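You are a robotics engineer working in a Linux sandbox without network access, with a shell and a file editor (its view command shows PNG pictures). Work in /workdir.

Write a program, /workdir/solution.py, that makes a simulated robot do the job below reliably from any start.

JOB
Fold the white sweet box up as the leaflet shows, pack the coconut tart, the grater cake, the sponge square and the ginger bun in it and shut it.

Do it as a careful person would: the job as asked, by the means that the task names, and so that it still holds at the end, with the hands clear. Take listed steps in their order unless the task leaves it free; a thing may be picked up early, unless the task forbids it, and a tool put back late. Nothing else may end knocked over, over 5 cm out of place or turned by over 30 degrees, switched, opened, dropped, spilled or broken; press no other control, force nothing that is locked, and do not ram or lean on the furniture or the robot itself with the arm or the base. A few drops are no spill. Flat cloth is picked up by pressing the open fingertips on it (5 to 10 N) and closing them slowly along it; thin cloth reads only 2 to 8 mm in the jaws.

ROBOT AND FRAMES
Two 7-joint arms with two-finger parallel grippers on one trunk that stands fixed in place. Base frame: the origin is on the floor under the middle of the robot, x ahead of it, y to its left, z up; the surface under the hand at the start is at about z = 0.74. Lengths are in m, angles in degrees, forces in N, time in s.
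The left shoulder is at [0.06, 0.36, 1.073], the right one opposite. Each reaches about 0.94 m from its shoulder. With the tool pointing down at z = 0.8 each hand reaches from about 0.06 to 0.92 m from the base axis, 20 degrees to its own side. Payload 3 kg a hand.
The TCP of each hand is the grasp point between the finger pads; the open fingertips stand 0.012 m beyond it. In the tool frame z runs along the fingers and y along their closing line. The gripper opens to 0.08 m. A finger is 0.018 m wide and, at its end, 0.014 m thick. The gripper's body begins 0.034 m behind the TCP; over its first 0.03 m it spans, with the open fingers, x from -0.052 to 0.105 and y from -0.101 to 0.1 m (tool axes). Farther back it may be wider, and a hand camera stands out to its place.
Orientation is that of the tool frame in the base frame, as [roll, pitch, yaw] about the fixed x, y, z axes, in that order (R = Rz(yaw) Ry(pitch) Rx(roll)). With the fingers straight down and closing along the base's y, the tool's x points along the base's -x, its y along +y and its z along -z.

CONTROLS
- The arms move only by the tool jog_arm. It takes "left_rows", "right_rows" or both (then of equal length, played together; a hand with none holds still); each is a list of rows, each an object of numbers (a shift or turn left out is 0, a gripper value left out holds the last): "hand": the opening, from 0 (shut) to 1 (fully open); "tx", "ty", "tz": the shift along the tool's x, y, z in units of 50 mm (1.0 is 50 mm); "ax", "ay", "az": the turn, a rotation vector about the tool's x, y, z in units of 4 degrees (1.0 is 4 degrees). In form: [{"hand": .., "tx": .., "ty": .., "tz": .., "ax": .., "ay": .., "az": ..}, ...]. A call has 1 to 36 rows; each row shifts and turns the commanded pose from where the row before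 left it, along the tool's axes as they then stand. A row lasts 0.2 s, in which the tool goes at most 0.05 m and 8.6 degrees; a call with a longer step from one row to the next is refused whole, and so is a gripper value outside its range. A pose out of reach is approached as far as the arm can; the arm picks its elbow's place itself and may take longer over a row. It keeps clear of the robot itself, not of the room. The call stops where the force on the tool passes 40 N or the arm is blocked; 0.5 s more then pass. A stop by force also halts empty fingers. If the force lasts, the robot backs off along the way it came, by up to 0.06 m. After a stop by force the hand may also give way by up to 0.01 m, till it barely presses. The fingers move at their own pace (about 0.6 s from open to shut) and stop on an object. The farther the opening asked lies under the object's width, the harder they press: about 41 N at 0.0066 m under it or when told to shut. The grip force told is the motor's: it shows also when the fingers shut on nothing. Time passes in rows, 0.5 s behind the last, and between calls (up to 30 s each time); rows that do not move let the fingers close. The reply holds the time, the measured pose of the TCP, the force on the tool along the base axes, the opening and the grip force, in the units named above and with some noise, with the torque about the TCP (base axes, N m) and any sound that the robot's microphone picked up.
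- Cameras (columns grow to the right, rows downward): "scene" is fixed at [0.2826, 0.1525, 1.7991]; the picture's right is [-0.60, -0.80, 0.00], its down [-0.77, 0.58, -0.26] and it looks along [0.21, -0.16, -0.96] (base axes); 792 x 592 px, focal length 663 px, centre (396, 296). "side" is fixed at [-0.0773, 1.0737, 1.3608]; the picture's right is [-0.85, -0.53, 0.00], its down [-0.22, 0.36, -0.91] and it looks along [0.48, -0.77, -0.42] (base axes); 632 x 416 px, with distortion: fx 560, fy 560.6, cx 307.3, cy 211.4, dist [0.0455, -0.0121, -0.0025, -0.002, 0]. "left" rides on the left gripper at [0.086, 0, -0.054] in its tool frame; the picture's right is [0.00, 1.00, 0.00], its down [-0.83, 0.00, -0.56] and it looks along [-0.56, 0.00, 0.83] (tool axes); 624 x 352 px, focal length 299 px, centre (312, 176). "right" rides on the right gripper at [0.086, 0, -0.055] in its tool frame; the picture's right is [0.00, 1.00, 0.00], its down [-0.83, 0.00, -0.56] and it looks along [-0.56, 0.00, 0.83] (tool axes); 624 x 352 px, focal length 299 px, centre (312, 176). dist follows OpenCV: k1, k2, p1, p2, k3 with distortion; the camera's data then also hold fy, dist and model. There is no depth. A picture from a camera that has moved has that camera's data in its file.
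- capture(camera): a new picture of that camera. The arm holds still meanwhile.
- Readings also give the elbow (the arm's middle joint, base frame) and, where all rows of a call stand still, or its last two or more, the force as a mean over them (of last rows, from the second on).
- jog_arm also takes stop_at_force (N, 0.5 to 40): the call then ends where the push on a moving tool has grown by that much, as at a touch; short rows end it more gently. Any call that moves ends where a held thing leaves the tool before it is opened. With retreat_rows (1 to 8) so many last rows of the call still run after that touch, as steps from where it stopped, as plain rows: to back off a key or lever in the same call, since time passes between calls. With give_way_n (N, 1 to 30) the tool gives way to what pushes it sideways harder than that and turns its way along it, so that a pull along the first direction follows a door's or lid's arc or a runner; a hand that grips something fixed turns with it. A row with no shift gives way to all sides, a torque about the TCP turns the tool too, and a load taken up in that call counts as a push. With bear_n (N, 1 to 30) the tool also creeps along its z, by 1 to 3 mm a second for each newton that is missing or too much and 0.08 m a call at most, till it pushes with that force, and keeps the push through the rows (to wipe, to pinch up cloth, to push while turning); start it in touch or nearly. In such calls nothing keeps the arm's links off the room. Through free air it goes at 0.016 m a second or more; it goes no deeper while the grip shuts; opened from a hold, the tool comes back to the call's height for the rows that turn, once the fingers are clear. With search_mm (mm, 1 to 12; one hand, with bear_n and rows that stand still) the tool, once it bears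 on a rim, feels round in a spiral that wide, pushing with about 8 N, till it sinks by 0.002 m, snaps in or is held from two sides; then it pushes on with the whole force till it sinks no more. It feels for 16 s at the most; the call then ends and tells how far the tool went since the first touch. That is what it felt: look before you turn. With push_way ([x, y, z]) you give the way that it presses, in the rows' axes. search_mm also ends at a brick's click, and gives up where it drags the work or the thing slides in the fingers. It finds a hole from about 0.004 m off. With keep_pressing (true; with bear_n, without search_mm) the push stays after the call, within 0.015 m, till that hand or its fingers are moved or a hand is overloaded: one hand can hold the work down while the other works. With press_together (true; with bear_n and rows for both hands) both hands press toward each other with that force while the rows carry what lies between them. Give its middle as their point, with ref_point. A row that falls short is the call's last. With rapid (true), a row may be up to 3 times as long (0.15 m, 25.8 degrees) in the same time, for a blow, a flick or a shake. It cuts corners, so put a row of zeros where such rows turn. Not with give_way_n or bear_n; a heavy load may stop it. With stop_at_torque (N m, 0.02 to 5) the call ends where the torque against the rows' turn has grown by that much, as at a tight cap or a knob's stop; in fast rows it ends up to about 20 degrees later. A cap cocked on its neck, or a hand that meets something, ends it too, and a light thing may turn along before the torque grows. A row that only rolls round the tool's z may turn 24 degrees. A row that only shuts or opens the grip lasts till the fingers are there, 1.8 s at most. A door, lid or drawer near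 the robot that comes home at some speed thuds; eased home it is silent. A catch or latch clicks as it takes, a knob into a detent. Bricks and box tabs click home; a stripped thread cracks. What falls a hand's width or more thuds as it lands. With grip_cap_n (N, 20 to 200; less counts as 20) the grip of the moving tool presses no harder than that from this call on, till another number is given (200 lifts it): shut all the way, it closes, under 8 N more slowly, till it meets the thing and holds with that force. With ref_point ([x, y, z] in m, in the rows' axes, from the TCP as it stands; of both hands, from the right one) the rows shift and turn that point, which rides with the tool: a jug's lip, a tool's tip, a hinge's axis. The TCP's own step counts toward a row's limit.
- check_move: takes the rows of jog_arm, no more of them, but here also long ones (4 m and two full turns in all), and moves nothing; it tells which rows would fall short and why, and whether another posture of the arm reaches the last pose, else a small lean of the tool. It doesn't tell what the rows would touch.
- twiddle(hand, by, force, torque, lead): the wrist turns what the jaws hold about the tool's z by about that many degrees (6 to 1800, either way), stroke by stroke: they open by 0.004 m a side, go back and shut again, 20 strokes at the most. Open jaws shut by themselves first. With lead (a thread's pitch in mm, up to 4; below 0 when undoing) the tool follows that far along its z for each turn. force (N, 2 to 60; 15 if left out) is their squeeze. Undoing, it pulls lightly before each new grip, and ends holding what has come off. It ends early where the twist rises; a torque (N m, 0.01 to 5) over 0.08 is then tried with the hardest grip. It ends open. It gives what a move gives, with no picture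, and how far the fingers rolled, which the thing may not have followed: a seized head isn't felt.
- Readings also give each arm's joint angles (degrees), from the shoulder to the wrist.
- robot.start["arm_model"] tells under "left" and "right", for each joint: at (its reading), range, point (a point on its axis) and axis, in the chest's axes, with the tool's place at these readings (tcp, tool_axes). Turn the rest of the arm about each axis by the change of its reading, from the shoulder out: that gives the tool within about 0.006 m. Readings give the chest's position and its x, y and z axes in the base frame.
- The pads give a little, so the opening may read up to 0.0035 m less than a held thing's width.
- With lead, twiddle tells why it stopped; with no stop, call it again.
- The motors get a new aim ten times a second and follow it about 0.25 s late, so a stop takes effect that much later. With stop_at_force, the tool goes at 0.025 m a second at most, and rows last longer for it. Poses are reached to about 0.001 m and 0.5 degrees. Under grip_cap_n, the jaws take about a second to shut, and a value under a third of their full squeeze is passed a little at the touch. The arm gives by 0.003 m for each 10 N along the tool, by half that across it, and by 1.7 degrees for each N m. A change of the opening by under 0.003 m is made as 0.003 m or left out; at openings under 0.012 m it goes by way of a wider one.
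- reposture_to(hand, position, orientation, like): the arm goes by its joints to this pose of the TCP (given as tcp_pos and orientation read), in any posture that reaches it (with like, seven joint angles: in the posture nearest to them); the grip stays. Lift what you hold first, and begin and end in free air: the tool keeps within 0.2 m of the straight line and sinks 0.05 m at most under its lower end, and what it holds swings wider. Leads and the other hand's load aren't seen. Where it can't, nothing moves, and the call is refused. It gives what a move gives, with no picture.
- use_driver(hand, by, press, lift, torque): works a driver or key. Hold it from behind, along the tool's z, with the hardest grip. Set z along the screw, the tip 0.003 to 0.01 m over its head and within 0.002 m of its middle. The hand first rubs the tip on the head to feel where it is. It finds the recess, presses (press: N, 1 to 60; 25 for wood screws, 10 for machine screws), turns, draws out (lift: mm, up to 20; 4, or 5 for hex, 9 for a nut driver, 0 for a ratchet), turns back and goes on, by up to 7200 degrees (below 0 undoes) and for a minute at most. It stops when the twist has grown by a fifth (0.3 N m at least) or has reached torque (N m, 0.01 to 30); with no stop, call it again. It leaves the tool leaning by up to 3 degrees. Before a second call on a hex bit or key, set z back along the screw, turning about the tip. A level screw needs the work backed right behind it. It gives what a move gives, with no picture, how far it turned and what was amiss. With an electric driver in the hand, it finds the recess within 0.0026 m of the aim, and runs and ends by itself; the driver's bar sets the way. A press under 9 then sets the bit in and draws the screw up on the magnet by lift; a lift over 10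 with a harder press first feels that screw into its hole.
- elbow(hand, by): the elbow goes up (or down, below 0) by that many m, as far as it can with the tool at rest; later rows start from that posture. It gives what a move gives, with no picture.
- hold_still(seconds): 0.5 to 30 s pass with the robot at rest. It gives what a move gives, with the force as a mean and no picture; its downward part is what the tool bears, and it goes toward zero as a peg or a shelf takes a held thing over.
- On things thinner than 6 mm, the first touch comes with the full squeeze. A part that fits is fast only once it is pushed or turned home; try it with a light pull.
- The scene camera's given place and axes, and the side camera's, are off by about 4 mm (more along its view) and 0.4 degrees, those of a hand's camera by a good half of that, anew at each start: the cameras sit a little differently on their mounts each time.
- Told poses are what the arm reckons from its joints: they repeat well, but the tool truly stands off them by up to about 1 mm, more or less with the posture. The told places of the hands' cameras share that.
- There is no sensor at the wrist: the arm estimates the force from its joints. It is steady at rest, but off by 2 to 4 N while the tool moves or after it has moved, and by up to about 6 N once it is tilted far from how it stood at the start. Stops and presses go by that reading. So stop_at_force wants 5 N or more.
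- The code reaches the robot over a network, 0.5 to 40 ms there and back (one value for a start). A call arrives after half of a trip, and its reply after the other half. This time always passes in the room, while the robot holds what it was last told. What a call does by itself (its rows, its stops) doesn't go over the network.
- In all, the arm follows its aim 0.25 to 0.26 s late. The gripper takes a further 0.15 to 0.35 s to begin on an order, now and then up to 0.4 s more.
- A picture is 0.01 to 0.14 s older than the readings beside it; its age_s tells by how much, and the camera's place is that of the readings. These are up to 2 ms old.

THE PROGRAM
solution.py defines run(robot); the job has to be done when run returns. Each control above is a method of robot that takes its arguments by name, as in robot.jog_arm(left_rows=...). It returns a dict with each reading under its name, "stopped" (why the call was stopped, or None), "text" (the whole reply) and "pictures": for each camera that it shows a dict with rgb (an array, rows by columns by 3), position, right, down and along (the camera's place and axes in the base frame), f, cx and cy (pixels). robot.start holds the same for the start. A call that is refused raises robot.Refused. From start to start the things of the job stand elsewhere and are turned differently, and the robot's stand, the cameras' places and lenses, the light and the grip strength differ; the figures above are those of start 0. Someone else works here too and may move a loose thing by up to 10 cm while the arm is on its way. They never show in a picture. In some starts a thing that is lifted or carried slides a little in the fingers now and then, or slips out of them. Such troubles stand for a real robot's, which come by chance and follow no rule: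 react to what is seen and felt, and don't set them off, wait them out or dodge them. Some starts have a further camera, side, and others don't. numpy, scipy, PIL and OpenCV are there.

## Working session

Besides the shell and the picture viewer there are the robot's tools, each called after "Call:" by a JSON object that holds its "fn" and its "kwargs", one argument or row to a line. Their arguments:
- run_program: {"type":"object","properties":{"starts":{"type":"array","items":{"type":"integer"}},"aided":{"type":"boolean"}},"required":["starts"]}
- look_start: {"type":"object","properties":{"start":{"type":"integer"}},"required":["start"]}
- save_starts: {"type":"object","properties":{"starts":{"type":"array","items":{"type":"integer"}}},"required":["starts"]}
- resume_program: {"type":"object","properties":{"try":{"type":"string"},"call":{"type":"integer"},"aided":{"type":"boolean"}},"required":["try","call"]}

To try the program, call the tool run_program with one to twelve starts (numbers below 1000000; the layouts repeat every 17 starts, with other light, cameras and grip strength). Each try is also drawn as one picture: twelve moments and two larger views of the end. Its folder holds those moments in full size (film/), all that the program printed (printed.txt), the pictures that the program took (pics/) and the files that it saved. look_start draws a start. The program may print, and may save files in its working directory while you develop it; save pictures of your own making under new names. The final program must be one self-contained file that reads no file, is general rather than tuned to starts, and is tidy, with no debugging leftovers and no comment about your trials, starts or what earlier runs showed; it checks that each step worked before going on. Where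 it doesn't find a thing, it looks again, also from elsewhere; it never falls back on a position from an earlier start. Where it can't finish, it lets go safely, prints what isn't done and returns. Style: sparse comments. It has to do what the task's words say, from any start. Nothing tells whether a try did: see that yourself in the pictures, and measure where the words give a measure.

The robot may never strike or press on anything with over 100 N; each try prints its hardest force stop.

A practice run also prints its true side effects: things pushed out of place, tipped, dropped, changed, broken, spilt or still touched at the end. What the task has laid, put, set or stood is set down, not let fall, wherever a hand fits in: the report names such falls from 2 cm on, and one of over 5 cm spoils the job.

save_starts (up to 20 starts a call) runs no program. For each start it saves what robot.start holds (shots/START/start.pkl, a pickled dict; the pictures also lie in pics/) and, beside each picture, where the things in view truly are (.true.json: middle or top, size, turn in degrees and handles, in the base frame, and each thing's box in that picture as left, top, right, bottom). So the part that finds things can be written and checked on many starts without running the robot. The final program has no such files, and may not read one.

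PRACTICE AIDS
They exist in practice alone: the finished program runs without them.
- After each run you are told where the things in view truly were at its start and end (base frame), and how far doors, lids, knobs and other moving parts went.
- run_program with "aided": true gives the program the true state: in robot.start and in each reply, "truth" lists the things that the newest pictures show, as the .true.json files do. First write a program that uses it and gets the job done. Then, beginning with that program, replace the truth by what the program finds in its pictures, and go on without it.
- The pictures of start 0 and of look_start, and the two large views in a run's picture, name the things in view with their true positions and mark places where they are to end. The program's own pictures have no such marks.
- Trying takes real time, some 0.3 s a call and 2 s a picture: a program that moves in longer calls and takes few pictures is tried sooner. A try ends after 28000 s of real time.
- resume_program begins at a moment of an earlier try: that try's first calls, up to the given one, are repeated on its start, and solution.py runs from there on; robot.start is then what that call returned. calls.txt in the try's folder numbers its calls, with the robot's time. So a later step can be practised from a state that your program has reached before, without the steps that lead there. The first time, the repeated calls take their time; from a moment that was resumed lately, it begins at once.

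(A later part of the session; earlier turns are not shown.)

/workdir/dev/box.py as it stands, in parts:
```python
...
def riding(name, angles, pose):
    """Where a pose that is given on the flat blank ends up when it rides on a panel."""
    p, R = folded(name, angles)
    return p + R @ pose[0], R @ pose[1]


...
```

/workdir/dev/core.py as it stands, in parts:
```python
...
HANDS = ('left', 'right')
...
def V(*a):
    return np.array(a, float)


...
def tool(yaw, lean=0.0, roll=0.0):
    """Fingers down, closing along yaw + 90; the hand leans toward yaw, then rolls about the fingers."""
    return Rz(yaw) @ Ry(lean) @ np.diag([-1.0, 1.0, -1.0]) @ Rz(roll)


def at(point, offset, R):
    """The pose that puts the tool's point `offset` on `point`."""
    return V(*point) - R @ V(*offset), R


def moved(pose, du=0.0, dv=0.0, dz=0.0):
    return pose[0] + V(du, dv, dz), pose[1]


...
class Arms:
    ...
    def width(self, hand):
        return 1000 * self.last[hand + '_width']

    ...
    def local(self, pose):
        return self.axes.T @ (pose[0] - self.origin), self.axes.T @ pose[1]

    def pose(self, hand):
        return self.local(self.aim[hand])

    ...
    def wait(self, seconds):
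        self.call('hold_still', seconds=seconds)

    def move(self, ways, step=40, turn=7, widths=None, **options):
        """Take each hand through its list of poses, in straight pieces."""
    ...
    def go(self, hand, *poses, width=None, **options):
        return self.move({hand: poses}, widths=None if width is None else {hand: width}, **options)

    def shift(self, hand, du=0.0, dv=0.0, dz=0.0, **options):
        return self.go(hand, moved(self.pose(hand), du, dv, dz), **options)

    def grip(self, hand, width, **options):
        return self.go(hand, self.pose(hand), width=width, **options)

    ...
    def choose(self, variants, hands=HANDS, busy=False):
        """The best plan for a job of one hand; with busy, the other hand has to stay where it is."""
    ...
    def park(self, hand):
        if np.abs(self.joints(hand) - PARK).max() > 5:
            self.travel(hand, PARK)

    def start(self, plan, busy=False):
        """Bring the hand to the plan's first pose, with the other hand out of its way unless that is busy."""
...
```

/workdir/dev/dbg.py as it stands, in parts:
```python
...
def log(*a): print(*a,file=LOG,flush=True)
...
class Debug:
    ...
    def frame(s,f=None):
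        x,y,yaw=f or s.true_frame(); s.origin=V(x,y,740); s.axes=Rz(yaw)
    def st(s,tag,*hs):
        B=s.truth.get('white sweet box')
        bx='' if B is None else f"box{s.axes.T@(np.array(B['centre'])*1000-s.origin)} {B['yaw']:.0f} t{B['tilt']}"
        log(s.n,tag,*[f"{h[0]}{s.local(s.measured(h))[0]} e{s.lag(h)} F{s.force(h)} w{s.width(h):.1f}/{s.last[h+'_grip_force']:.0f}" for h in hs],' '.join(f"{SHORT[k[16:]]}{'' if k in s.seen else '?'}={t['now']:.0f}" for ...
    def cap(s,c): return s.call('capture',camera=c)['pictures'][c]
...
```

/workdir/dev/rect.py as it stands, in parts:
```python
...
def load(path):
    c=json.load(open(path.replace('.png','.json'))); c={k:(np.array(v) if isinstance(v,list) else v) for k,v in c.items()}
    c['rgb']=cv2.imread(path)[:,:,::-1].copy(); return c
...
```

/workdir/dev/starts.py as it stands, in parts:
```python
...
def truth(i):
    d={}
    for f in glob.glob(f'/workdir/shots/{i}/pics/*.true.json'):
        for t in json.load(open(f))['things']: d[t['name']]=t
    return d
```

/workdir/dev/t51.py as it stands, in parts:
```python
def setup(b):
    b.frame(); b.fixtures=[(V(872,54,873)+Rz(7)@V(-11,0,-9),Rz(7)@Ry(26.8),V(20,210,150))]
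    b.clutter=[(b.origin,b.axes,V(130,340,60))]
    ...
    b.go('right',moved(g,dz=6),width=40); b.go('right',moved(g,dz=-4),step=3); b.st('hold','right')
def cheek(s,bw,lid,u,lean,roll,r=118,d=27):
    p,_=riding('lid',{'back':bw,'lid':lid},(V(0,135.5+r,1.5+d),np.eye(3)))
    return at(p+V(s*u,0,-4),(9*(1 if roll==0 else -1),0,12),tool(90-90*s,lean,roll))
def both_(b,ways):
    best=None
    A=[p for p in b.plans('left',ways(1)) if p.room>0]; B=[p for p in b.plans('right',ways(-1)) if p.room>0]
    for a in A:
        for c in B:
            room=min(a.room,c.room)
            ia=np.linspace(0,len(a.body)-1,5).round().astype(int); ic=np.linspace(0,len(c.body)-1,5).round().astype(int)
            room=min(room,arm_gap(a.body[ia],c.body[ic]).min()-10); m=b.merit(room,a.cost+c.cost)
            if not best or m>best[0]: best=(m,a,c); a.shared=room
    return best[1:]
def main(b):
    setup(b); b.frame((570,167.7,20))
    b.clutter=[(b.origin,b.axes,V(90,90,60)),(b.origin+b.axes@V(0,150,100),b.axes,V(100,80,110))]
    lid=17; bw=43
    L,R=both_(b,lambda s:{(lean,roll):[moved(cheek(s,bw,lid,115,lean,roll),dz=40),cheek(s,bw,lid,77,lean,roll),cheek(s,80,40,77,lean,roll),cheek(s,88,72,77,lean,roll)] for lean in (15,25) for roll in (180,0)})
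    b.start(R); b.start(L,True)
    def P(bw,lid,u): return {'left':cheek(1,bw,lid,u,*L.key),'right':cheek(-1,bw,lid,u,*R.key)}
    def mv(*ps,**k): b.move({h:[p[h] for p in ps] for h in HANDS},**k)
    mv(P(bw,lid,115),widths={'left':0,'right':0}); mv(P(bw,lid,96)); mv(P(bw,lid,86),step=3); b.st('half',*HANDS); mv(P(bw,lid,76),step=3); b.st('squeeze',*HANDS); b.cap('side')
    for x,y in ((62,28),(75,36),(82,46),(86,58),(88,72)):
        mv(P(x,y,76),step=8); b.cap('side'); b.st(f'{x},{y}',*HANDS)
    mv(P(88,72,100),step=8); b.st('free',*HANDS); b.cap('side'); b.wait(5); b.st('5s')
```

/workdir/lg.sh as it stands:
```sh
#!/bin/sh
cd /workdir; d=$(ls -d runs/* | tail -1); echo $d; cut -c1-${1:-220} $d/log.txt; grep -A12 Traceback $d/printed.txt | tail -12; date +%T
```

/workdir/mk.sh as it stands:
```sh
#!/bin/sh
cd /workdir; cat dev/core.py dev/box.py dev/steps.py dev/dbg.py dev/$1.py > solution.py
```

Call:
{"fn": "resume_program", "kwargs": {
  "try": "076_start3",
  "call": 305,
  "aided": true
}}

```text
start 3: the program ran to its end; ended at 627 s after 111 calls; force stops 0; side effects: none; picture: runs/080_start3/film.png
truly, at the start (base frame, m): white sweet box middle [0.5, 0.208, 0.741], turned -7.0 degrees; coconut tart middle [0.635, -0.133, 0.762], turned 162.0 degrees; white sweet box inside top [0.501, 0.21, 0.743], turned -7.0 degrees; grater cake middle [0.609, -0.211, 0.762], turned 166.0 degrees; sponge square middle [0.583, -0.288, 0.762], turned 157.0 degrees; ginger bun middle [0.557, -0.366, 0.762], turned 162.0 degrees; cooling board middle [0.596, -0.249, 0.746], turned 162.0 degrees; white sweet box right side middle [0.606, 0.195, 0.741], turned to 0.0 degrees (shut 90.0, open 0.0); white sweet box right back ear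 middle [0.62, 0.304, 0.741], turned to 0.0 degrees (shut 90.0, open 0.0); white sweet box right front ear middle [0.592, 0.083, 0.741], turned to -0.0 degrees (shut 90.0, open 0.0); leaflet middle [0.872, 0.054, 0.873], turned -83.0 degrees; white sweet box back wall middle [0.514, 0.318, 0.741], turned to -0.0 degrees (shut 90.0, open 0.0); white sweet box front wall middle [0.486, 0.098, 0.741], turned to -0.0 degrees (shut 90.0, open 0.0); white sweet box wall top middle [0.483, 0.07, 0.741], turned to -0.0 degrees (shut 90.0, open 0.0); white sweet box right lid wing middle [0.623, 0.415, 0.741], turned to 0.0 degrees (shut 90.0, open 0.0); white sweet box inner wall middle [0.48, 0.043, 0.741], turned to 0.0 degrees (shut 90.0, open 0.0)
truly, at the end (base frame, m): white sweet box middle [0.57, 0.168, 0.741], turned 20.0 degrees; coconut tart middle [0.635, -0.133, 0.762], turned 161.0 degrees; white sweet box inside top [0.57, 0.17, 0.743], turned 20.0 degrees; grater cake middle [0.609, -0.211, 0.762], turned 166.0 degrees; sponge square middle [0.583, -0.288, 0.762], turned 157.0 degrees; ginger bun middle [0.557, -0.366, 0.762], turned 161.0 degrees; cooling board middle [0.596, -0.249, 0.746], turned 162.0 degrees; white sweet box lid flap middle [0.508, 0.343, 0.923], turned to 99.7 degrees (shut 90.0, open 0.0); white sweet box right lid wing middle [0.599, 0.337, 0.857], turned to 69.2 degrees (shut 90.0, open 0.0); white sweet box lid middle [0.516, 0.322, 0.846], turned to 16.8 degrees (shut 90.0, open 0.0); white sweet box left lid wing middle [0.441, 0.281, 0.857], turned to 68.9 degrees (shut 90.0, open 0.0)
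truly, parts that move: white sweet box right side turns from 90 (shut) to 0 (open) degrees: 0 at the start, 0 to 88.9 on the way, 88.9 at the end; white sweet box right back ear turns from 90 (shut) to 0 (open) degrees: 0 at the start, 0 to 90 on the way, 90 at the end; white sweet box right front ear turns from 90 (shut) to 0 (open) degrees: -0 at the start, -0 to -0 on the way, -0 at the end; white sweet box back wall turns from 90 (shut) to 0 (open) degrees: -0 at the start, -0 to 43.2 on the way, 43.2 at the end; white sweet box front wall turns from 90 (shut) to 0 (open) degrees: -0 at the start, -0 to 89.5 on the way, 89.5 at the end; white sweet box wall top turns from 90 (shut) to 0 (open) degrees: -0 at the start, -0 to 81.7 on the way, 81.7 at the end; white sweet box right lid wing turns from 90 (shut) to 0 (open) degrees: 0 at the start, 0 to 69.2 on the way, 69.2 at the end; white sweet box inner wall turns from 90 (shut) to 0 (open) degrees: 0 at the start, 0 to 97.4 on the way, 97.4 at the end
```

```bash
cd /workdir && ./lg.sh 200 | sed -E 's/([LR][BFS]|WT|IW|FW)\??=[0-9]* //g'; ls runs/080_start3/pics; cat dev/crop.py
```

```text
runs/080_start3
60: 60.1/0.1 60.1/0.1 60.1/0.1
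52: 52.1/0.1 52.1/0.1 52.1/0.1
49: 49.2/0.1 49.2/0.0 49.2/0.0
46: 46.2/0.1 46.2/0.1 46.2/0.1
55: 55.1/0.0 55.1/0.1 55.1/0.1
50: 50.2/0.1 50.2/0.0 50.2/0.0
47: 47.2/0.1 47.2/0.0 47.2/0.0
44: 44.2/0.1 44.2/0.1 44.2/0.0
coconut tart
25 plan right 0 room 66/99 [  19.   31.    3.  112.   -2.   37. -139.]
55: 55.1/0.1 55.1/0.0 55.1/0.0
52: 52.1/0.0 52.1/0.0 52.1/0.1
36 jog_arm TEXT [] STOP stopped in row 1 (right hand): the held thing left the tool; the commanded pose is now the measured one
49: 50.2/10.4 48.8/1.0 48.8/1.4
46: 46.2/2.3 46.2/2.5 46.2/2.7
43: 43.2/4.4 43.2/4.8 43.2/4.1
grater cake
48 plan right 0 room 66/99 [  11.   24.    4.  123.   -3.   32. -149.]
45: 45.2/0.1 45.2/0.2 45.2/0.1
42: 42.2/0.0 42.2/0.0 42.2/0.1
59 jog_arm TEXT [] STOP stopped in row 1 (right hand): the held thing left the tool; the commanded pose is now the measured one
39: 39.3/4.1 39.3/3.4 39.3/3.4
36: 36.3/4.3 36.0/3.8 36.3/4.5
sponge square
68 plan right 0 room 66/99 [   5.   19.    3.  132.   -2.   29. -148.]
47: 47.2/0.1 47.2/0.0 47.2/0.1
44: 44.2/0.4 44.2/0.4 44.2/0.3
79 jog_arm TEXT [] STOP stopped in row 1 (right hand): the held thing left the tool; the commanded pose is now the measured one
41: 41.3/4.7 40.9/3.9 41.3/4.1
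38: 38.0/4.6 38.0/2.9 38.0/3.7
ginger bun
88 plan right 0 room 66/99 [  -1.   16.    0.  138.   -0.   26. -162.]
55: 54.8/0.1 54.8/0.1 54.8/0.0
52: 52.1/0.7 52.1/0.2 52.1/0.8
49: 49.2/0.9 49.2/0.7 49.2/0.8
102 jog_arm TEXT [] STOP stopped in row 1 (right hand): the held thing left the tool; the commanded pose is now the measured one
46: 45.9/2.4 45.5/2.4 45.5/2.7
43: 43.6/4.0 43.6/4.0 43.6/4.5
09:21:22
364_side.json
364_side.png
365_scene.json
365_scene.png
393_right.json
393_right.png
413_right.json
413_right.png
416_right.json
416_right.png
434_right.json
434_right.png
437_right.json
437_right.png
454_right.json
454_right.png
458_right.json
458_right.png
478_right.json
478_right.png
import sys,cv2,numpy as np,glob
d=sys.argv[1]; x0,y0,x1,y1=map(int,sys.argv[2].split(',')); k=float(sys.argv[3]); n=int(sys.argv[4])
ims=[cv2.resize(cv2.imread(glob.glob(f'{d}/pics/{a}*.png')[0])[y0:y1,x0:x1],None,fx=k,fy=k,interpolation=cv2.INTER_CUBIC) for a in sys.argv[5:]]
while len(ims)%n: ims.append(ims[0]*0)
cv2.imwrite('/tmp/m.png',np.vstack([np.hstack(ims[i:i+n]) for i in range(0,len(ims),n)]))
```

```bash
cd /workdir && python dev/crop.py runs/080_start3 162,60,462,300 1.2 4 393 416 437 458 413 434 454 478; cat runs/080_start3/printed.txt | tail -5
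```

```text
(no output)
```

View /tmp/m.png

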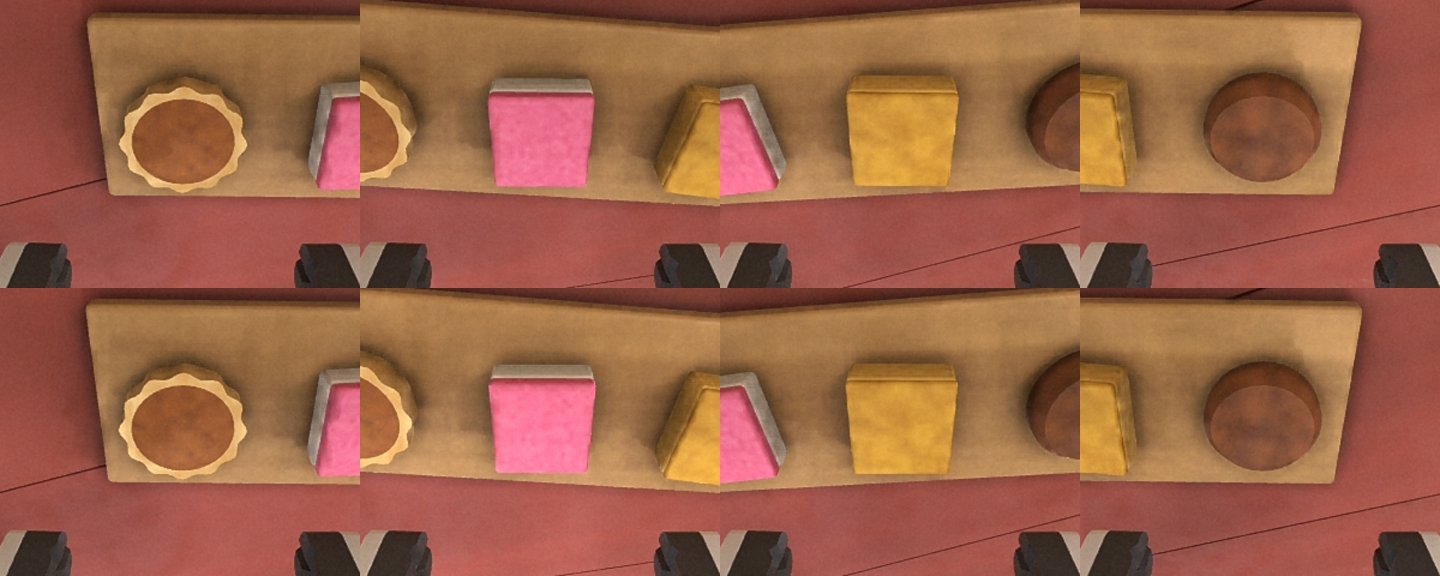

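```bash
cd /workdir && python - <<'E'
s=open('dev/t51.py').read()
head=s[:s.index('def main(b):')]
open('dev/t54.py','w').write(head+'''
def pack(b):
    h='right'; b.park('left'); b.cap('scene')
    for name,w,(u,v) in (('coconut tart',52,(34,36)),('grater cake',42,(-34,36)),('sponge square',44,(34,-32)),('ginger bun',52,(-34,-32))):
        T=b.truth[name]; c=b.local((1000*V(*T['centre']),np.eye(3)))[0]; y0=T['yaw']-20
        yd=(45 if u*v>0 else -45)
        var={}
        for k in range(2):
            for j in range(2):
                g=(V(c[0],c[1],12+8+12),tool((y0 if w<50 else 142)+180*k)); d=(V(u,v,3+8+12),tool(yd+180*j))
                if v>0 and d[1][1,0]>0: continue
                var[k,j]=[moved(g,dz=70),g,moved(g,dz=70),moved(d,dz=80),d]
        p=b.choose(var,(h,)); b.start(p); g,d=p.poses[1],p.poses[-1]
        b.grip(h,66); b.go(h,g,step=15); b.grip(h,w-(2 if w<50 else 5)); b.wait(.5); log('%.1f/%.1f'%(b.width(h),b.last[h+'_grip_force']))
        b.go(h,p.poses[2],step=15); log('%.1f/%.1f'%(b.width(h),b.last[h+'_grip_force']))
        b.go(h,p.poses[3],step=30); b.go(h,moved(d,dz=8),step=20); b.go(h,moved(d,dz=.5),step=3); b.st('down',h); b.grip(h,w+6); b.shift(h,dz=80,step=20); b.cap('side')
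        log(name,b.local((1000*V(*b.truth[name]['centre']),np.eye(3)))[0])
def main(b):
    setup(b); b.frame((570,167.7,20))
    b.clutter=[(b.origin,b.axes,V(90,90,60)),(b.origin+b.axes@V(0,150,100),b.axes,V(100,80,110))]
    pack(b); b.park('right'); b.st('packed')
'''+s[s.index('    lid=17; bw=43'):])
E
./mk.sh t54
```

```text
(no output)
```

Call:
{"fn": "resume_program", "kwargs": {
  "try": "076_start3",
  "call": 305,
  "aided": true
}}

```text
start 3: the program ran to its end; ended at 632 s after 77 calls; force stops 0; side effects: none; picture: runs/081_start3/film.png
truly, at the start (base frame, m): white sweet box middle [0.5, 0.208, 0.741], turned -7.0 degrees; coconut tart middle [0.635, -0.133, 0.762], turned 162.0 degrees; white sweet box inside top [0.501, 0.21, 0.743], turned -7.0 degrees; grater cake middle [0.609, -0.211, 0.762], turned 166.0 degrees; sponge square middle [0.583, -0.288, 0.762], turned 157.0 degrees; ginger bun middle [0.557, -0.366, 0.762], turned 162.0 degrees; cooling board middle [0.596, -0.249, 0.746], turned 162.0 degrees; white sweet box right side middle [0.606, 0.195, 0.741], turned to 0.0 degrees (shut 90.0, open 0.0); white sweet box right back ear middle [0.62, 0.304, 0.741], turned to 0.0 degrees (shut 90.0, open 0.0); white sweet box right front ear middle [0.592, 0.083, 0.741], turned to -0.0 degrees (shut 90.0, open 0.0); leaflet middle [0.872, 0.054, 0.873], turned -83.0 degrees; white sweet box back wall middle [0.514, 0.318, 0.741], turned to -0.0 degrees (shut 90.0, open 0.0); white sweet box front wall middle [0.486, 0.098, 0.741], turned to -0.0 degrees (shut 90.0, open 0.0); white sweet box wall top middle [0.483, 0.07, 0.741], turned to -0.0 degrees (shut 90.0, open 0.0); white sweet box right lid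 wing middle [0.623, 0.415, 0.741], turned to 0.0 degrees (shut 90.0, open 0.0); white sweet box inner wall middle [0.48, 0.043, 0.741], turned to 0.0 degrees (shut 90.0, open 0.0)
truly, at the end (base frame, m): white sweet box middle [0.57, 0.169, 0.741], turned 20.0 degrees; coconut tart middle [0.589, 0.215, 0.753], turned 65.0 degrees; white sweet box inside top [0.569, 0.17, 0.743], turned 20.0 degrees; grater cake middle [0.525, 0.191, 0.753], turned 156.0 degrees; sponge square middle [0.612, 0.151, 0.753], turned 155.0 degrees; ginger bun middle [0.55, 0.127, 0.753], turned 65.0 degrees; white sweet box left side middle [0.493, 0.141, 0.766], turned to 89.0 degrees (shut 90.0, open 0.0); white sweet box right side middle [0.647, 0.197, 0.766], turned to 88.8 degrees (shut 90.0, open 0.0); white sweet box wall top middle [0.598, 0.09, 0.791], turned to 81.7 degrees (shut 90.0, open 0.0); white sweet box inner wall middle [0.597, 0.094, 0.767], turned to 97.4 degrees (shut 90.0, open 0.0); white sweet box front wall middle [0.599, 0.087, 0.766], turned to 89.5 degrees (shut 90.0, open 0.0); white sweet box left back ear middle [0.49, 0.228, 0.766], turned to 90.5 degrees (shut 90.0, open 0.0); white sweet box right back ear middle [0.592, 0.265, 0.767], turned to 89.9 degrees (shut 90.0, open 0.0); white sweet box back wall middle [0.534, 0.268, 0.757], turned to 38.9 degrees (shut 90.0, open 0.0); white sweet box right lid wing middle [0.594, 0.347, 0.852], turned to 69.5 degrees (shut 90.0, open 0.0); white sweet box left lid wing middle [0.437, 0.29, 0.852], turned to 69.1 degrees (shut 90.0, open 0.0)
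truly, parts that move: white sweet box right side turns from 90 (shut) to 0 (open) degrees: 0 at the start, 0 to 88.9 on the way, 88.8 at the end; white sweet box right back ear turns from 90 (shut) to 0 (open) degrees: 0 at the start, 0 to 90 on the way, 89.9 at the end; white sweet box right front ear turns from 90 (shut) to 0 (open) degrees: -0 at the start, -0 to -0 on the way, -0 at the end; white sweet box back wall turns from 90 (shut) to 0 (open) degrees: -0 at the start, -0 to 83.2 on the way, 38.9 at the end; white sweet box front wall turns from 90 (shut) to 0 (open) degrees: -0 at the start, -0 to 89.5 on the way, 89.5 at the end; white sweet box wall top turns from 90 (shut) to 0 (open) degrees: -0 at the start, -0 to 81.7 on the way, 81.7 at the end; white sweet box right lid wing turns from 90 (shut) to 0 (open) degrees: 0 at the start, 0 to 92.8 on the way, 69.5 at the end; white sweet box inner wall turns from 90 (shut) to 0 (open) degrees: 0 at the start, 0 to 97.4 on the way, 97.4 at the end
```

```bash
cd /workdir && ./lg.sh 300 | sed -E 's/([LR][BFS]|WT|IW|FW)\??=[0-9]* //g'; ls runs/081_start3/pics | grep png | tr '\n' ' '
```

```text
runs/081_start3
1 plan right (0, 0) room 59/99 [  19.   30.    3.  112.   -2.   37. -139.]
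5 jog_arm TEXT [] STOP stopped in row 1 (right hand): the held thing left the tool; the commanded pose is now the measured one
46.9/1.5
46.9/1.2
11 down r[33.3 36.1 23.8] e[-0.7  0.1  0.3] F[ 1.2  1.2 -0.2] w46.9/1 BW=43 LID=17 LW?=69 FL?=100 RW=69 box[0.1 0.3 1. ] 20 t0
coconut tart [34.6 36.7 13. ]
14 plan right (0, 1) room 59/99 [  25.   24.   -9.  123.    7.   33. -156.]
15 repost right 540.2 [  20.9   24.2   -5.6  123.3    4.4   32.7 -153.9] [  24.9   24.4   -9.5  123.2    7.2   32.9 -155.8]
40.9/4.9
40.6/3.1
23 down r[-33.6  36.1  24.7] e[0.4 0.1 1.2] F[ 2.5 -0.3  3.8] w40.6/3 BW=43 LID=17 LW=69 FL?=100 RW?=69 box[0.1 0.3 1. ] 20 t0
grater cake [-34.3  37.3  13. ]
26 plan right (0, 1) room 59/99 [   5.   19.    2.  132.   -2.   29. -148.]
30 jog_arm TEXT [] STOP stopped in row 1 (right hand): the held thing left the tool; the commanded pose is now the measured one
42.2/2.9
42.2/3.8
34 jog_arm TEXT [] STOP stopped in row 15 (right hand): the held thing left the tool; the commanded pose is now the measured one
37 down r[ 34.1 -31.9  24.9] e[0.1 0.1 1.4] F[-0.7 -0.9  5.4] w42.2/3 BW=43 LID=17 LW=69 FL?=100 RW=69 box[0.1 0.3 1. ] 20 t0
sponge square [ 34.4 -31.3  13. ]
40 plan right (0, 0) room 59/99 [  -1.   15.    0.  138.   -0.   27. -162.]
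41 repost right 576.4 [  -4.3   15.4    3.3  137.9   -1.5   26.8 -162. ] [  -1.2   15.4    0.5  138.    -0.3   26.5 -162.5]
47.5/1.9
47.5/1.3
49 down r[-33.4 -32.3  24.4] e[ 0.6 -0.3  0.9] F[1.9 0.2 2.7] w47.5/2 BW=43 LID=17 LW=69 FL=100 RW=69 box[0.1 0.3 1. ] 20 t0
ginger bun [-33.1 -32.3  13. ]
54 packed BW?=43 LID=17 LW=69 FL=100 RW=69 box[0.1 0.3 1. ] 20 t0
54 plan right (15, 180) room 102/99 [ 64.  33.  -1.  96. -15.  42.  54.]
56 repost right 602.1 [  9.4   8.4   5.5 100.2  -7.4  64.    8.4] [ 14.5   8.4   0.1 100.1  -6.4  64.    7.7]
58 plan left (15, 180) room 50/44 [ -22.   23.   23.  108.   -4.   65. -158.]
62 half l[ 98.6 158.2 156.3] e[0.8 0.3 0.4] F[3.3 0.2 0.2] w0.0/33 r[-98.4 158.  155.7] e[-0.6  0.  -0.2] F[-0.1  1.2  0.4] w0.0/30 BW=43 LID=17 LW=78 FL=100 RW=77 box[0.1 0.3 1. ] 20 t0
63 squeeze l[ 88.6 158.3 157.1] e[0.8 0.4 1.2] F[ 3.9 -0.2  0.1] w0.0/32 r[-88.3 157.8 155.8] e[-0.5 -0.1 -0.1] F[ 0.   1.8 -0.5] w0.0/30 BW=37 LID=15 LW=93 FL=100 RW=92 box[0.1 0.3 1. ] 20 t0
66 62,28 l[ 87.9  82.9 168.7] e[0.1 0.4 0.7] F[ 2.1  0.9 -0.9] w0.0/33 r[-89.1  83.  168.8] e[-1.3  0.5  0.8] F[1.8 2.6 0.6] w0.0/30 BW=55 LID=26 LW=92 FL=100 RW=93 box[0.1 0.3 1. ] 20 t0
68 75,36 l[ 88.3  31.8 155.5] e[0.5 0.1 0.9] F[2.7 0.3 0.5] w0.0/33 r[-88.5  31.3 154.9] e[-0.7 -0.4  0.3] F[0.9 2.  1.7] w0.0/29 BW=69 LID=33 LW=93 FL=100 RW=92 box[0.1 0.3 1. ] 20 t0
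70 82,46 l[ 88.6  -0.3 132.5] e[0.8 0.3 0.9] F[ 2.3 -0.3  0.9] w0.0/33 r[-88.6  -1.3 132. ] e[-0.8 -0.7  0.4] F[0.8 2.6 0.7] w0.0/30 BW=76 LID=30 LW=86 FL=105 RW=85 box[0.1 0.3 1. ] 20 t0
72 86,58 l[ 88.8 -21.3 103.7] e[1.  0.1 0.5] F[2.7 0.9 0.2] w0.0/33 r[-88.6 -21.5 103.9] e[-0.8 -0.1  0.7] F[1.9 0.  2.2] w0.0/29 BW=80 LID=35 LW=86 FL=101 RW=85 box[0.1 0.3 1. ] 20 t0
74 88,72 l[ 88.2 -31.9  71.3] e[0.4 0.  0.6] F[3.3 0.4 1.5] w0.0/32 r[-88.6 -32.8  71.4] e[-0.8 -0.9  0.7] F[-0.1  1.   1. ] w0.0/29 BW=83 LID=35 LW=86 FL=100 RW=86 box[0.4 1.2 1. ] 20 t0
75 free l[112.5 -31.9  71. ] e[0.7 0.  0.3] F[ 1.7  0.6 -0.7] w0.0/32 r[-112.2  -32.7   70.9] e[-0.4 -0.8  0.2] F[ 3.2  1.8 -1.6] w0.0/30 BW=39 LID=16 LW=69 FL=100 RW=70 box[0.4 1.2 1. ] 20 t0
77 5s BW=39 LID=16 LW=69 FL=100 RW=70 box[0.4 1.2 1. ] 20 t0
09:23:42
364_side.png 365_scene.png 378_side.png 391_side.png 405_side.png 418_side.png 431_side.png 433_side.png 435_side.png 437_side.png 439_side.png 441_side.png 443_side.png 
```

```bash
cd /workdir && python - <<'E'
import json,numpy as np
j=json.load(open('runs/081_start3/pics/431_side.json')); print(j)
E
python dev/crop.py runs/081_start3 150,60,450,330 1.5 3 431 433 435 437 439 441
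```

```text
{'position': [0.0658, 0.8707, 1.2652], 'right': [-0.8619, -0.5071, 0.0], 'down': [-0.242, 0.4113, -0.8788], 'along': [0.4456, -0.7574, -0.4772], 'f': 468.0, 'cx': 307.3, 'cy': 211.4, 'fy': 468.5, 'dist': [0.0455, -0.0121, -0.0025, -0.002, 0], 'model': 'radial', 'age_s': 0.037}
```

View /tmp/m.png

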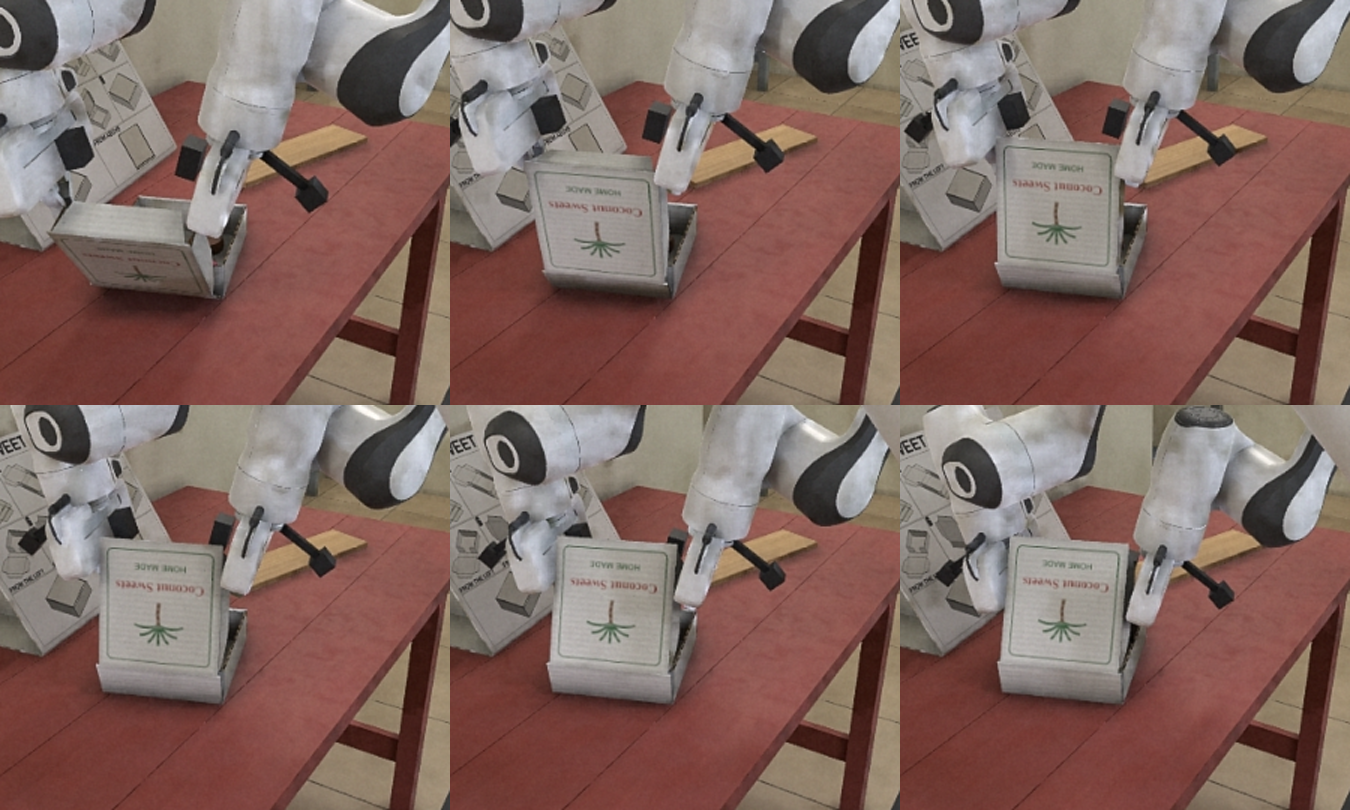

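```bash
cd /workdir && python - <<'E'
s=open('dev/t51.py').read()
head=s[:s.index('def cheek(')]+s[s.index('def both_('):s.index('def main(b):')]
open('dev/t55.py','w').write(head+'''
def cheek(s,bw,lid,u,lean,r=128,d=22,skew=12):
    p,_=riding('lid',{'back':bw,'lid':lid},(V(0,135.5+r,1.5+d),np.eye(3)))
    R=tool(90-90*s-s*skew,lean,180)
    c=np.sign(R.T@V(-s,-.01,0))*V(9,14,0)+V(0,0,12)
    return at(p+V(s*u,0,0),c,R)
def main(b):
    setup(b); b.frame((570,167.7,20))
    b.clutter=[(b.origin,b.axes,V(90,90,60)),(b.origin+b.axes@V(0,150,100),b.axes,V(100,80,110))]
    lid=17; bw=43
    L,R=both_(b,lambda s:{(lean,):[moved(cheek(s,bw,lid,115,lean),dz=40),cheek(s,bw,lid,77,lean),cheek(s,80,40,77,lean),cheek(s,88,72,77,lean)] for lean in (22,15)})
    b.start(R); b.start(L,True)
    def P(bw,lid,u): return {'left':cheek(1,bw,lid,u,*L.key),'right':cheek(-1,bw,lid,u,*R.key)}
    def mv(*ps,**k): b.move({h:[p[h] for p in ps] for h in HANDS},**k)
    mv(P(bw,lid,115),widths={'left':0,'right':0}); mv(P(bw,lid,93)); mv(P(bw,lid,83),step=3); b.st('half',*HANDS); mv(P(bw,lid,77.5),step=3); b.st('squeeze',*HANDS); b.cap('side')
    for x,y in ((62,28),(75,36),(82,46),(86,58),(88,72)):
        mv(P(x,y,77.5),step=8); b.cap('side'); b.st(f'{x},{y}',*HANDS)
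    mv(P(88,72,100),step=8); b.st('free',*HANDS); b.cap('side'); b.wait(5); b.st('5s')
''')
E
./mk.sh t55
```

```text
(no output)
```

Call:
{"fn": "resume_program", "kwargs": {
  "try": "081_start3",
  "call": 359,
  "aided": true
}}

```text
start 3: the program ran to its end; ended at 631 s after 23 calls; force stops 0; side effects: none; picture: runs/082_start3/film.png
truly, at the start (base frame, m): white sweet box middle [0.5, 0.208, 0.741], turned -7.0 degrees; coconut tart middle [0.635, -0.133, 0.762], turned 162.0 degrees; white sweet box inside top [0.501, 0.21, 0.743], turned -7.0 degrees; grater cake middle [0.609, -0.211, 0.762], turned 166.0 degrees; sponge square middle [0.583, -0.288, 0.762], turned 157.0 degrees; ginger bun middle [0.557, -0.366, 0.762], turned 162.0 degrees; cooling board middle [0.596, -0.249, 0.746], turned 162.0 degrees; white sweet box right side middle [0.606, 0.195, 0.741], turned to 0.0 degrees (shut 90.0, open 0.0); white sweet box right back ear middle [0.62, 0.304, 0.741], turned to 0.0 degrees (shut 90.0, open 0.0); white sweet box right front ear middle [0.592, 0.083, 0.741], turned to -0.0 degrees (shut 90.0, open 0.0); leaflet middle [0.872, 0.054, 0.873], turned -83.0 degrees; white sweet box back wall middle [0.514, 0.318, 0.741], turned to -0.0 degrees (shut 90.0, open 0.0); white sweet box front wall middle [0.486, 0.098, 0.741], turned to -0.0 degrees (shut 90.0, open 0.0); white sweet box wall top middle [0.483, 0.07, 0.741], turned to -0.0 degrees (shut 90.0, open 0.0); white sweet box right lid wing middle [0.623, 0.415, 0.741], turned to 0.0 degrees (shut 90.0, open 0.0); white sweet box inner wall middle [0.48, 0.043, 0.741], turned to 0.0 degrees (shut 90.0, open 0.0)
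truly, at the end (base frame, m): white sweet box middle [0.57, 0.165, 0.741], turned 20.0 degrees; sponge square middle [0.613, 0.147, 0.753], turned 156.0 degrees; white sweet box left lid wing middle [0.497, 0.139, 0.805], turned to 87.1 degrees (shut 90.0, open 0.0); white sweet box left side middle [0.493, 0.137, 0.766], turned to 89.0 degrees (shut 90.0, open 0.0); white sweet box right side middle [0.647, 0.194, 0.766], turned to 88.8 degrees (shut 90.0, open 0.0); white sweet box left front ear middle [0.55, 0.069, 0.767], turned to 89.6 degrees (shut 90.0, open 0.0); white sweet box lid middle [0.567, 0.175, 0.822], turned to 67.0 degrees (shut 90.0, open 0.0); white sweet box lid flap middle [0.594, 0.101, 0.833], turned to 99.7 degrees (shut 90.0, open 0.0); white sweet box wall top middle [0.599, 0.087, 0.791], turned to 81.7 degrees (shut 90.0, open 0.0); white sweet box inner wall middle [0.598, 0.09, 0.767], turned to 97.4 degrees (shut 90.0, open 0.0); white sweet box front wall middle [0.6, 0.084, 0.766], turned to 89.5 degrees (shut 90.0, open 0.0); white sweet box back wall middle [0.54, 0.246, 0.766], turned to 90.5 degrees (shut 90.0, open 0.0); leaflet middle [0.872, 0.054, 0.873], turned -83.0 degrees; cooling board middle [0.596, -0.249, 0.746], turned 162.0 degrees
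truly, parts that move: white sweet box right side turns from 90 (shut) to 0 (open) degrees: 0 at the start, 0 to 88.9 on the way, 88.8 at the end; white sweet box right back ear turns from 90 (shut) to 0 (open) degrees: 0 at the start, 0 to 90.1 on the way, 90.1 at the end; white sweet box right front ear turns from 90 (shut) to 0 (open) degrees: -0 at the start, -0 to -0 on the way, -0 at the end; white sweet box back wall turns from 90 (shut) to 0 (open) degrees: -0 at the start, -0 to 90.5 on the way, 90.5 at the end; white sweet box front wall turns from 90 (shut) to 0 (open) degrees: -0 at the start, -0 to 89.5 on the way, 89.5 at the end; white sweet box wall top turns from 90 (shut) to 0 (open) degrees: -0 at the start, -0 to 81.7 on the way, 81.7 at the end; white sweet box right lid wing turns from 90 (shut) to 0 (open) degrees: 0 at the start, 0 to 90.2 on the way, 87 at the end; white sweet box inner wall turns from 90 (shut) to 0 (open) degrees: 0 at the start, 0 to 97.4 on the way, 97.4 at the end
```

```bash
cd /workdir && ./lg.sh 300 | sed -E 's/([LR][BFS]|WT|IW|FW)\??=[0-9]* //g'; ls runs/082_start3/pics | grep png | tr '\n' ' '
```

```text
runs/082_start3
0 plan right (22,) room 108/99 [ 66.  31.  -2.  99. -20.  33.  48.]
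2 repost right 600.3 [ 10.    7.6   5.7 102.2  -9.7  59.3   4.8] [ 15.    7.4   0.3 102.3  -8.5  59.3   4.2]
4 plan left (15,) room 53/53 [  -5.   20.    3.  108.    1.   67. -174.]
8 half l[ 97.7 179.  166.3] e[0.3 0.5 0.3] F[ 3.6 -0.9 -0.7] w0.0/32 r[-99.2 179.4 164.7] e[-0.8  1.1  0.2] F[0.2 0.3 1.5] w0.0/29 FL=100 RW=77 LID=17 LW=76 BW=43 box[0.1 0.3 1. ] 20 t0
9 squeeze l[ 92.3 178.4 166.5] e[ 0.3 -0.1  0.5] F[ 4.7 -0.6  0.2] w0.0/33 r[-94.2 179.  164.8] e[-1.2  0.7  0.3] F[-1.   0.7  0.2] w0.0/30 FL=100 RW=90 LID=17 LW=88 BW=43 box[0.1 0.3 1. ] 20 t0
12 62,28 l[ 92.   98.8 182.5] e[0.1 0.  0.5] F[ 3.   0.9 -0.8] w0.0/33 r[-94.2  98.5 180.5] e[-1.2 -0.1 -0. ] F[-0.7  3.  -0.8] w0.0/30 FL=100 RW=90 LID=22 LW=88 BW=65 box[-0.2 -0.7  2. ] 20 t0
14 75,36 l[ 92.6  44.5 170.3] e[0.7 0.5 0.6] F[ 2.5  2.9 -0.5] w0.0/33 r[-94.   44.2 168.1] e[-1.1  0.4 -0.1] F[-0.6  1.1  0.8] w0.0/30 FL=100 RW=89 LID=30 LW=88 BW=78 box[-0.2 -0.7  1. ] 20 t0
16 82,46 l[ 92.8   8.  147.3] e[ 0.9 -0.4  0.7] F[1.9 0.4 2. ] w0.0/33 r[-94.5   8.2 144.9] e[-1.5  0.  -0.2] F[1.1 1.5 1.2] w0.0/29 FL=100 RW=88 LID=38 LW=88 BW=87 box[-0.2 -0.7  1. ] 20 t0
18 86,58 l[ 93.  -15.1 117.8] e[1.1 0.2 0.7] F[2.5 0.7 1.2] w0.0/32 r[-94.1 -14.6 115.6] e[-1.1  0.9  0. ] F[0.9 2.4 2.6] w0.0/30 FL=100 RW=88 LID=51 LW=89 BW=90 box[-0.2 -0.7  1. ] 20 t0
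20 88,72 l[ 92.7 -27.9  83.9] e[0.8 0.4 1.1] F[ 2.3  0.9 -0.5] w0.0/33 r[-94.3 -28.2  81.5] e[-1.4  0.3  0.2] F[0.3 1.2 3. ] w0.0/30 FL=100 RW=88 LID=67 LW=89 BW=90 box[-0.9 -2.5  1. ] 20 t0
21 free l[115.  -28.2  83.4] e[0.5 0.1 0.6] F[1.2 0.2 0.3] w0.0/33 r[-116.2  -27.6   80.6] e[-0.7  0.9 -0.7] F[4.7 0.9 0.8] w0.0/30 FL=100 RW=87 LID=67 LW=87 BW=90 box[-0.9 -2.5  1. ] 20 t0
23 5s FL=100 RW=87 LID=67 LW=87 BW=90 box[-0.9 -2.5  1. ] 20 t0
09:27:48
432_side.png 434_side.png 436_side.png 438_side.png 440_side.png 442_side.png 444_side.png 
```

```bash
cd /workdir && python - <<'E'
s=open('dev/t55.py').read()
head=s[:s.index('def main(b):')]
open('dev/t56.py','w').write(head+'''
def main(b):
    setup(b); b.frame(); b.clutter=[(b.origin,b.axes,V(90,90,120))]
    b.move({h:[moved(b.pose(h),dz=70)] for h in HANDS}); b.park('left')
    def P(lid,R): 
        p,_=riding('lid',{'back':90,'lid':lid},(V(0,135.5+135,0),np.eye(3))); return at(p,(0,0,12),R)
    w=b.choose({y:[moved(P(67,tool(y)),dz=50),P(90,tool(y))] for y in (0,180)},('right',)); h=b.start(w); R=w.poses[0][1]
    for lid in (67,75,80,85,88,90,91.5):
        b.go(h,P(lid,R),step=3); b.st(str(lid),h)
    b.wait(4); b.st('held',h); b.shift(h,dz=60); b.st('free'); b.park(h); b.cap('side'); b.wait(30); b.st('30s'); b.cap('scene'); log(b.truth['white sweet box lid'],b.truth['white sweet box'])
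''')
E
./mk.sh t56
```

```text
(no output)
```

Call:
{"fn": "resume_program", "kwargs": {
  "try": "082_start3",
  "call": 382,
  "aided": true
}}

```text
start 3: the program ran to its end; ended at 689 s after 17 calls; force stops 0; side effects: none; picture: runs/083_start3/film.png
truly, at the start (base frame, m): white sweet box middle [0.5, 0.208, 0.741], turned -7.0 degrees; coconut tart middle [0.635, -0.133, 0.762], turned 162.0 degrees; white sweet box inside top [0.501, 0.21, 0.743], turned -7.0 degrees; grater cake middle [0.609, -0.211, 0.762], turned 166.0 degrees; sponge square middle [0.583, -0.288, 0.762], turned 157.0 degrees; ginger bun middle [0.557, -0.366, 0.762], turned 162.0 degrees; cooling board middle [0.596, -0.249, 0.746], turned 162.0 degrees; white sweet box right side middle [0.606, 0.195, 0.741], turned to 0.0 degrees (shut 90.0, open 0.0); white sweet box right back ear middle [0.62, 0.304, 0.741], turned to 0.0 degrees (shut 90.0, open 0.0); white sweet box right front ear middle [0.592, 0.083, 0.741], turned to -0.0 degrees (shut 90.0, open 0.0); leaflet middle [0.872, 0.054, 0.873], turned -83.0 degrees; white sweet box back wall middle [0.514, 0.318, 0.741], turned to -0.0 degrees (shut 90.0, open 0.0); white sweet box front wall middle [0.486, 0.098, 0.741], turned to -0.0 degrees (shut 90.0, open 0.0); white sweet box wall top middle [0.483, 0.07, 0.741], turned to -0.0 degrees (shut 90.0, open 0.0); white sweet box right lid wing middle [0.623, 0.415, 0.741], turned to 0.0 degrees (shut 90.0, open 0.0); white sweet box inner wall middle [0.48, 0.043, 0.741], turned to 0.0 degrees (shut 90.0, open 0.0)
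truly, at the end (base frame, m): 
truly, parts that move: white sweet box right side turns from 90 (shut) to 0 (open) degrees: 0 at the start, 0 to 89.3 on the way, 89.3 at the end; white sweet box right back ear turns from 90 (shut) to 0 (open) degrees: 0 at the start, 0 to 90.1 on the way, 90.1 at the end; white sweet box right front ear turns from 90 (shut) to 0 (open) degrees: -0 at the start, -0 to -0 on the way, -0 at the end; white sweet box back wall turns from 90 (shut) to 0 (open) degrees: -0 at the start, -0 to 90.5 on the way, 90.5 at the end; white sweet box front wall turns from 90 (shut) to 0 (open) degrees: -0 at the start, -0 to 89.5 on the way, 89.5 at the end; white sweet box wall top turns from 90 (shut) to 0 (open) degrees: -0 at the start, -0 to 81.7 on the way, 81.7 at the end; white sweet box right lid wing turns from 90 (shut) to 0 (open) degrees: 0 at the start, 0 to 90.2 on the way, 87.8 at the end; white sweet box inner wall turns from 90 (shut) to 0 (open) degrees: 0 at the start, 0 to 97.4 on the way, 97.4 at the end
```

```bash
cd /workdir && ./lg.sh 900 | sed -E 's/([LR][BFS]|WT|IW|FW)\??=[0-9]* //g'
```

```text
runs/083_start3
2 repost left 635.3 [-27.4  -5.1  -7.5 125.1  -0.8  55.  -34.4] [-35.  -5.   0. 125.   0.  55. -35.]
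2 plan right 0 room 100/99 [41. 40.  3. 85. -2. 56. 24.]
4 67 r[ -0.4 -36.9 117.8] e[-0.4  0.3  1.2] F[1.4 0.1 3.1] w0.0/30 LW=87 RW=87 LID=68 FL=100 BW=90 box[0. 0. 1.] 20 t0
5 75 r[ -0.3 -42.8  99.6] e[-0.3  0.7  0.7] F[1.7 2.6 0.7] w0.0/31 LW=87 RW=87 LID=75 FL=100 BW=90 box[ 0.9 -0.3  1. ] 20 t0
6 80 r[ -0.6 -46.   87.8] e[-0.6  0.2  0.4] F[2.8 2.3 2.8] w0.0/30 LW=88 RW=87 LID=80 FL=100 BW=90 box[ 0.6 -1.3  1. ] 20 t0
7 85 r[ -0.4 -47.3  76.6] e[-0.4  0.5  0.8] F[1.4 0.8 4.9] w0.0/30 LW=88 RW=88 LID=84 FL=100 BW=90 box[ 0.6 -1.3  1. ] 20 t0
8 88 r[ -0.7 -48.1  70.3] e[-0.7  0.3  1.6] F[ 0.6 -0.6  3.2] w0.0/29 LW=88 RW=88 LID=87 FL=100 BW=90 box[ 0.6 -1.3  1. ] 20 t0
9 90 r[ -0.5 -48.1  64.9] e[-0.5  0.4  0.9] F[ 1.8 -0.7  3.3] w0.0/30 LW=88 RW=88 LID=89 FL=100 BW=90 box[ 0.6 -1.3  1. ] 20 t0
10 91.5 r[ -0.3 -48.2  62. ] e[-0.3  0.3  1.5] F[-0.2 -0.5  5.9] w0.0/30 LW=88 RW=88 LID=90 FL=100 BW=90 box[ 0.6 -1.3  1. ] 20 t0
11 held r[ -0.3 -48.2  61.5] e[-0.3  0.3  1. ] F[ 0.3 -0.2  4.9] w0.0/30 LW=88 RW=88 LID=91 FL=100 BW=90 box[ 0.6 -1.3  1. ] 20 t0
12 free LW=88 RW=88 LID=91 FL=100 BW=90 box[ 0.6 -1.3  1. ] 20 t0
16 30s LW?=88 RW?=88 LID?=91 FL?=100 BW?=90 box[ 0.6 -1.3  1. ] 20 t0
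{'name': 'white sweet box lid', 'centre': [0.569, 0.168, 0.789], 'moves': 'turns', 'axis': [0.94, 0.34, 0.0], 'pivot': [0.541, 0.245, 0.79], 'now': 90.6, 'shut_open': [90.0, 0.0]} {'name': 'white sweet box', 'centre': [0.571, 0.164, 0.741], 'size': [0.163, 0.173, 0.003], 'yaw': 20.0, 'tilt': 0, 'foot_top_z': [0.74, 0.743]}
09:29:30
```

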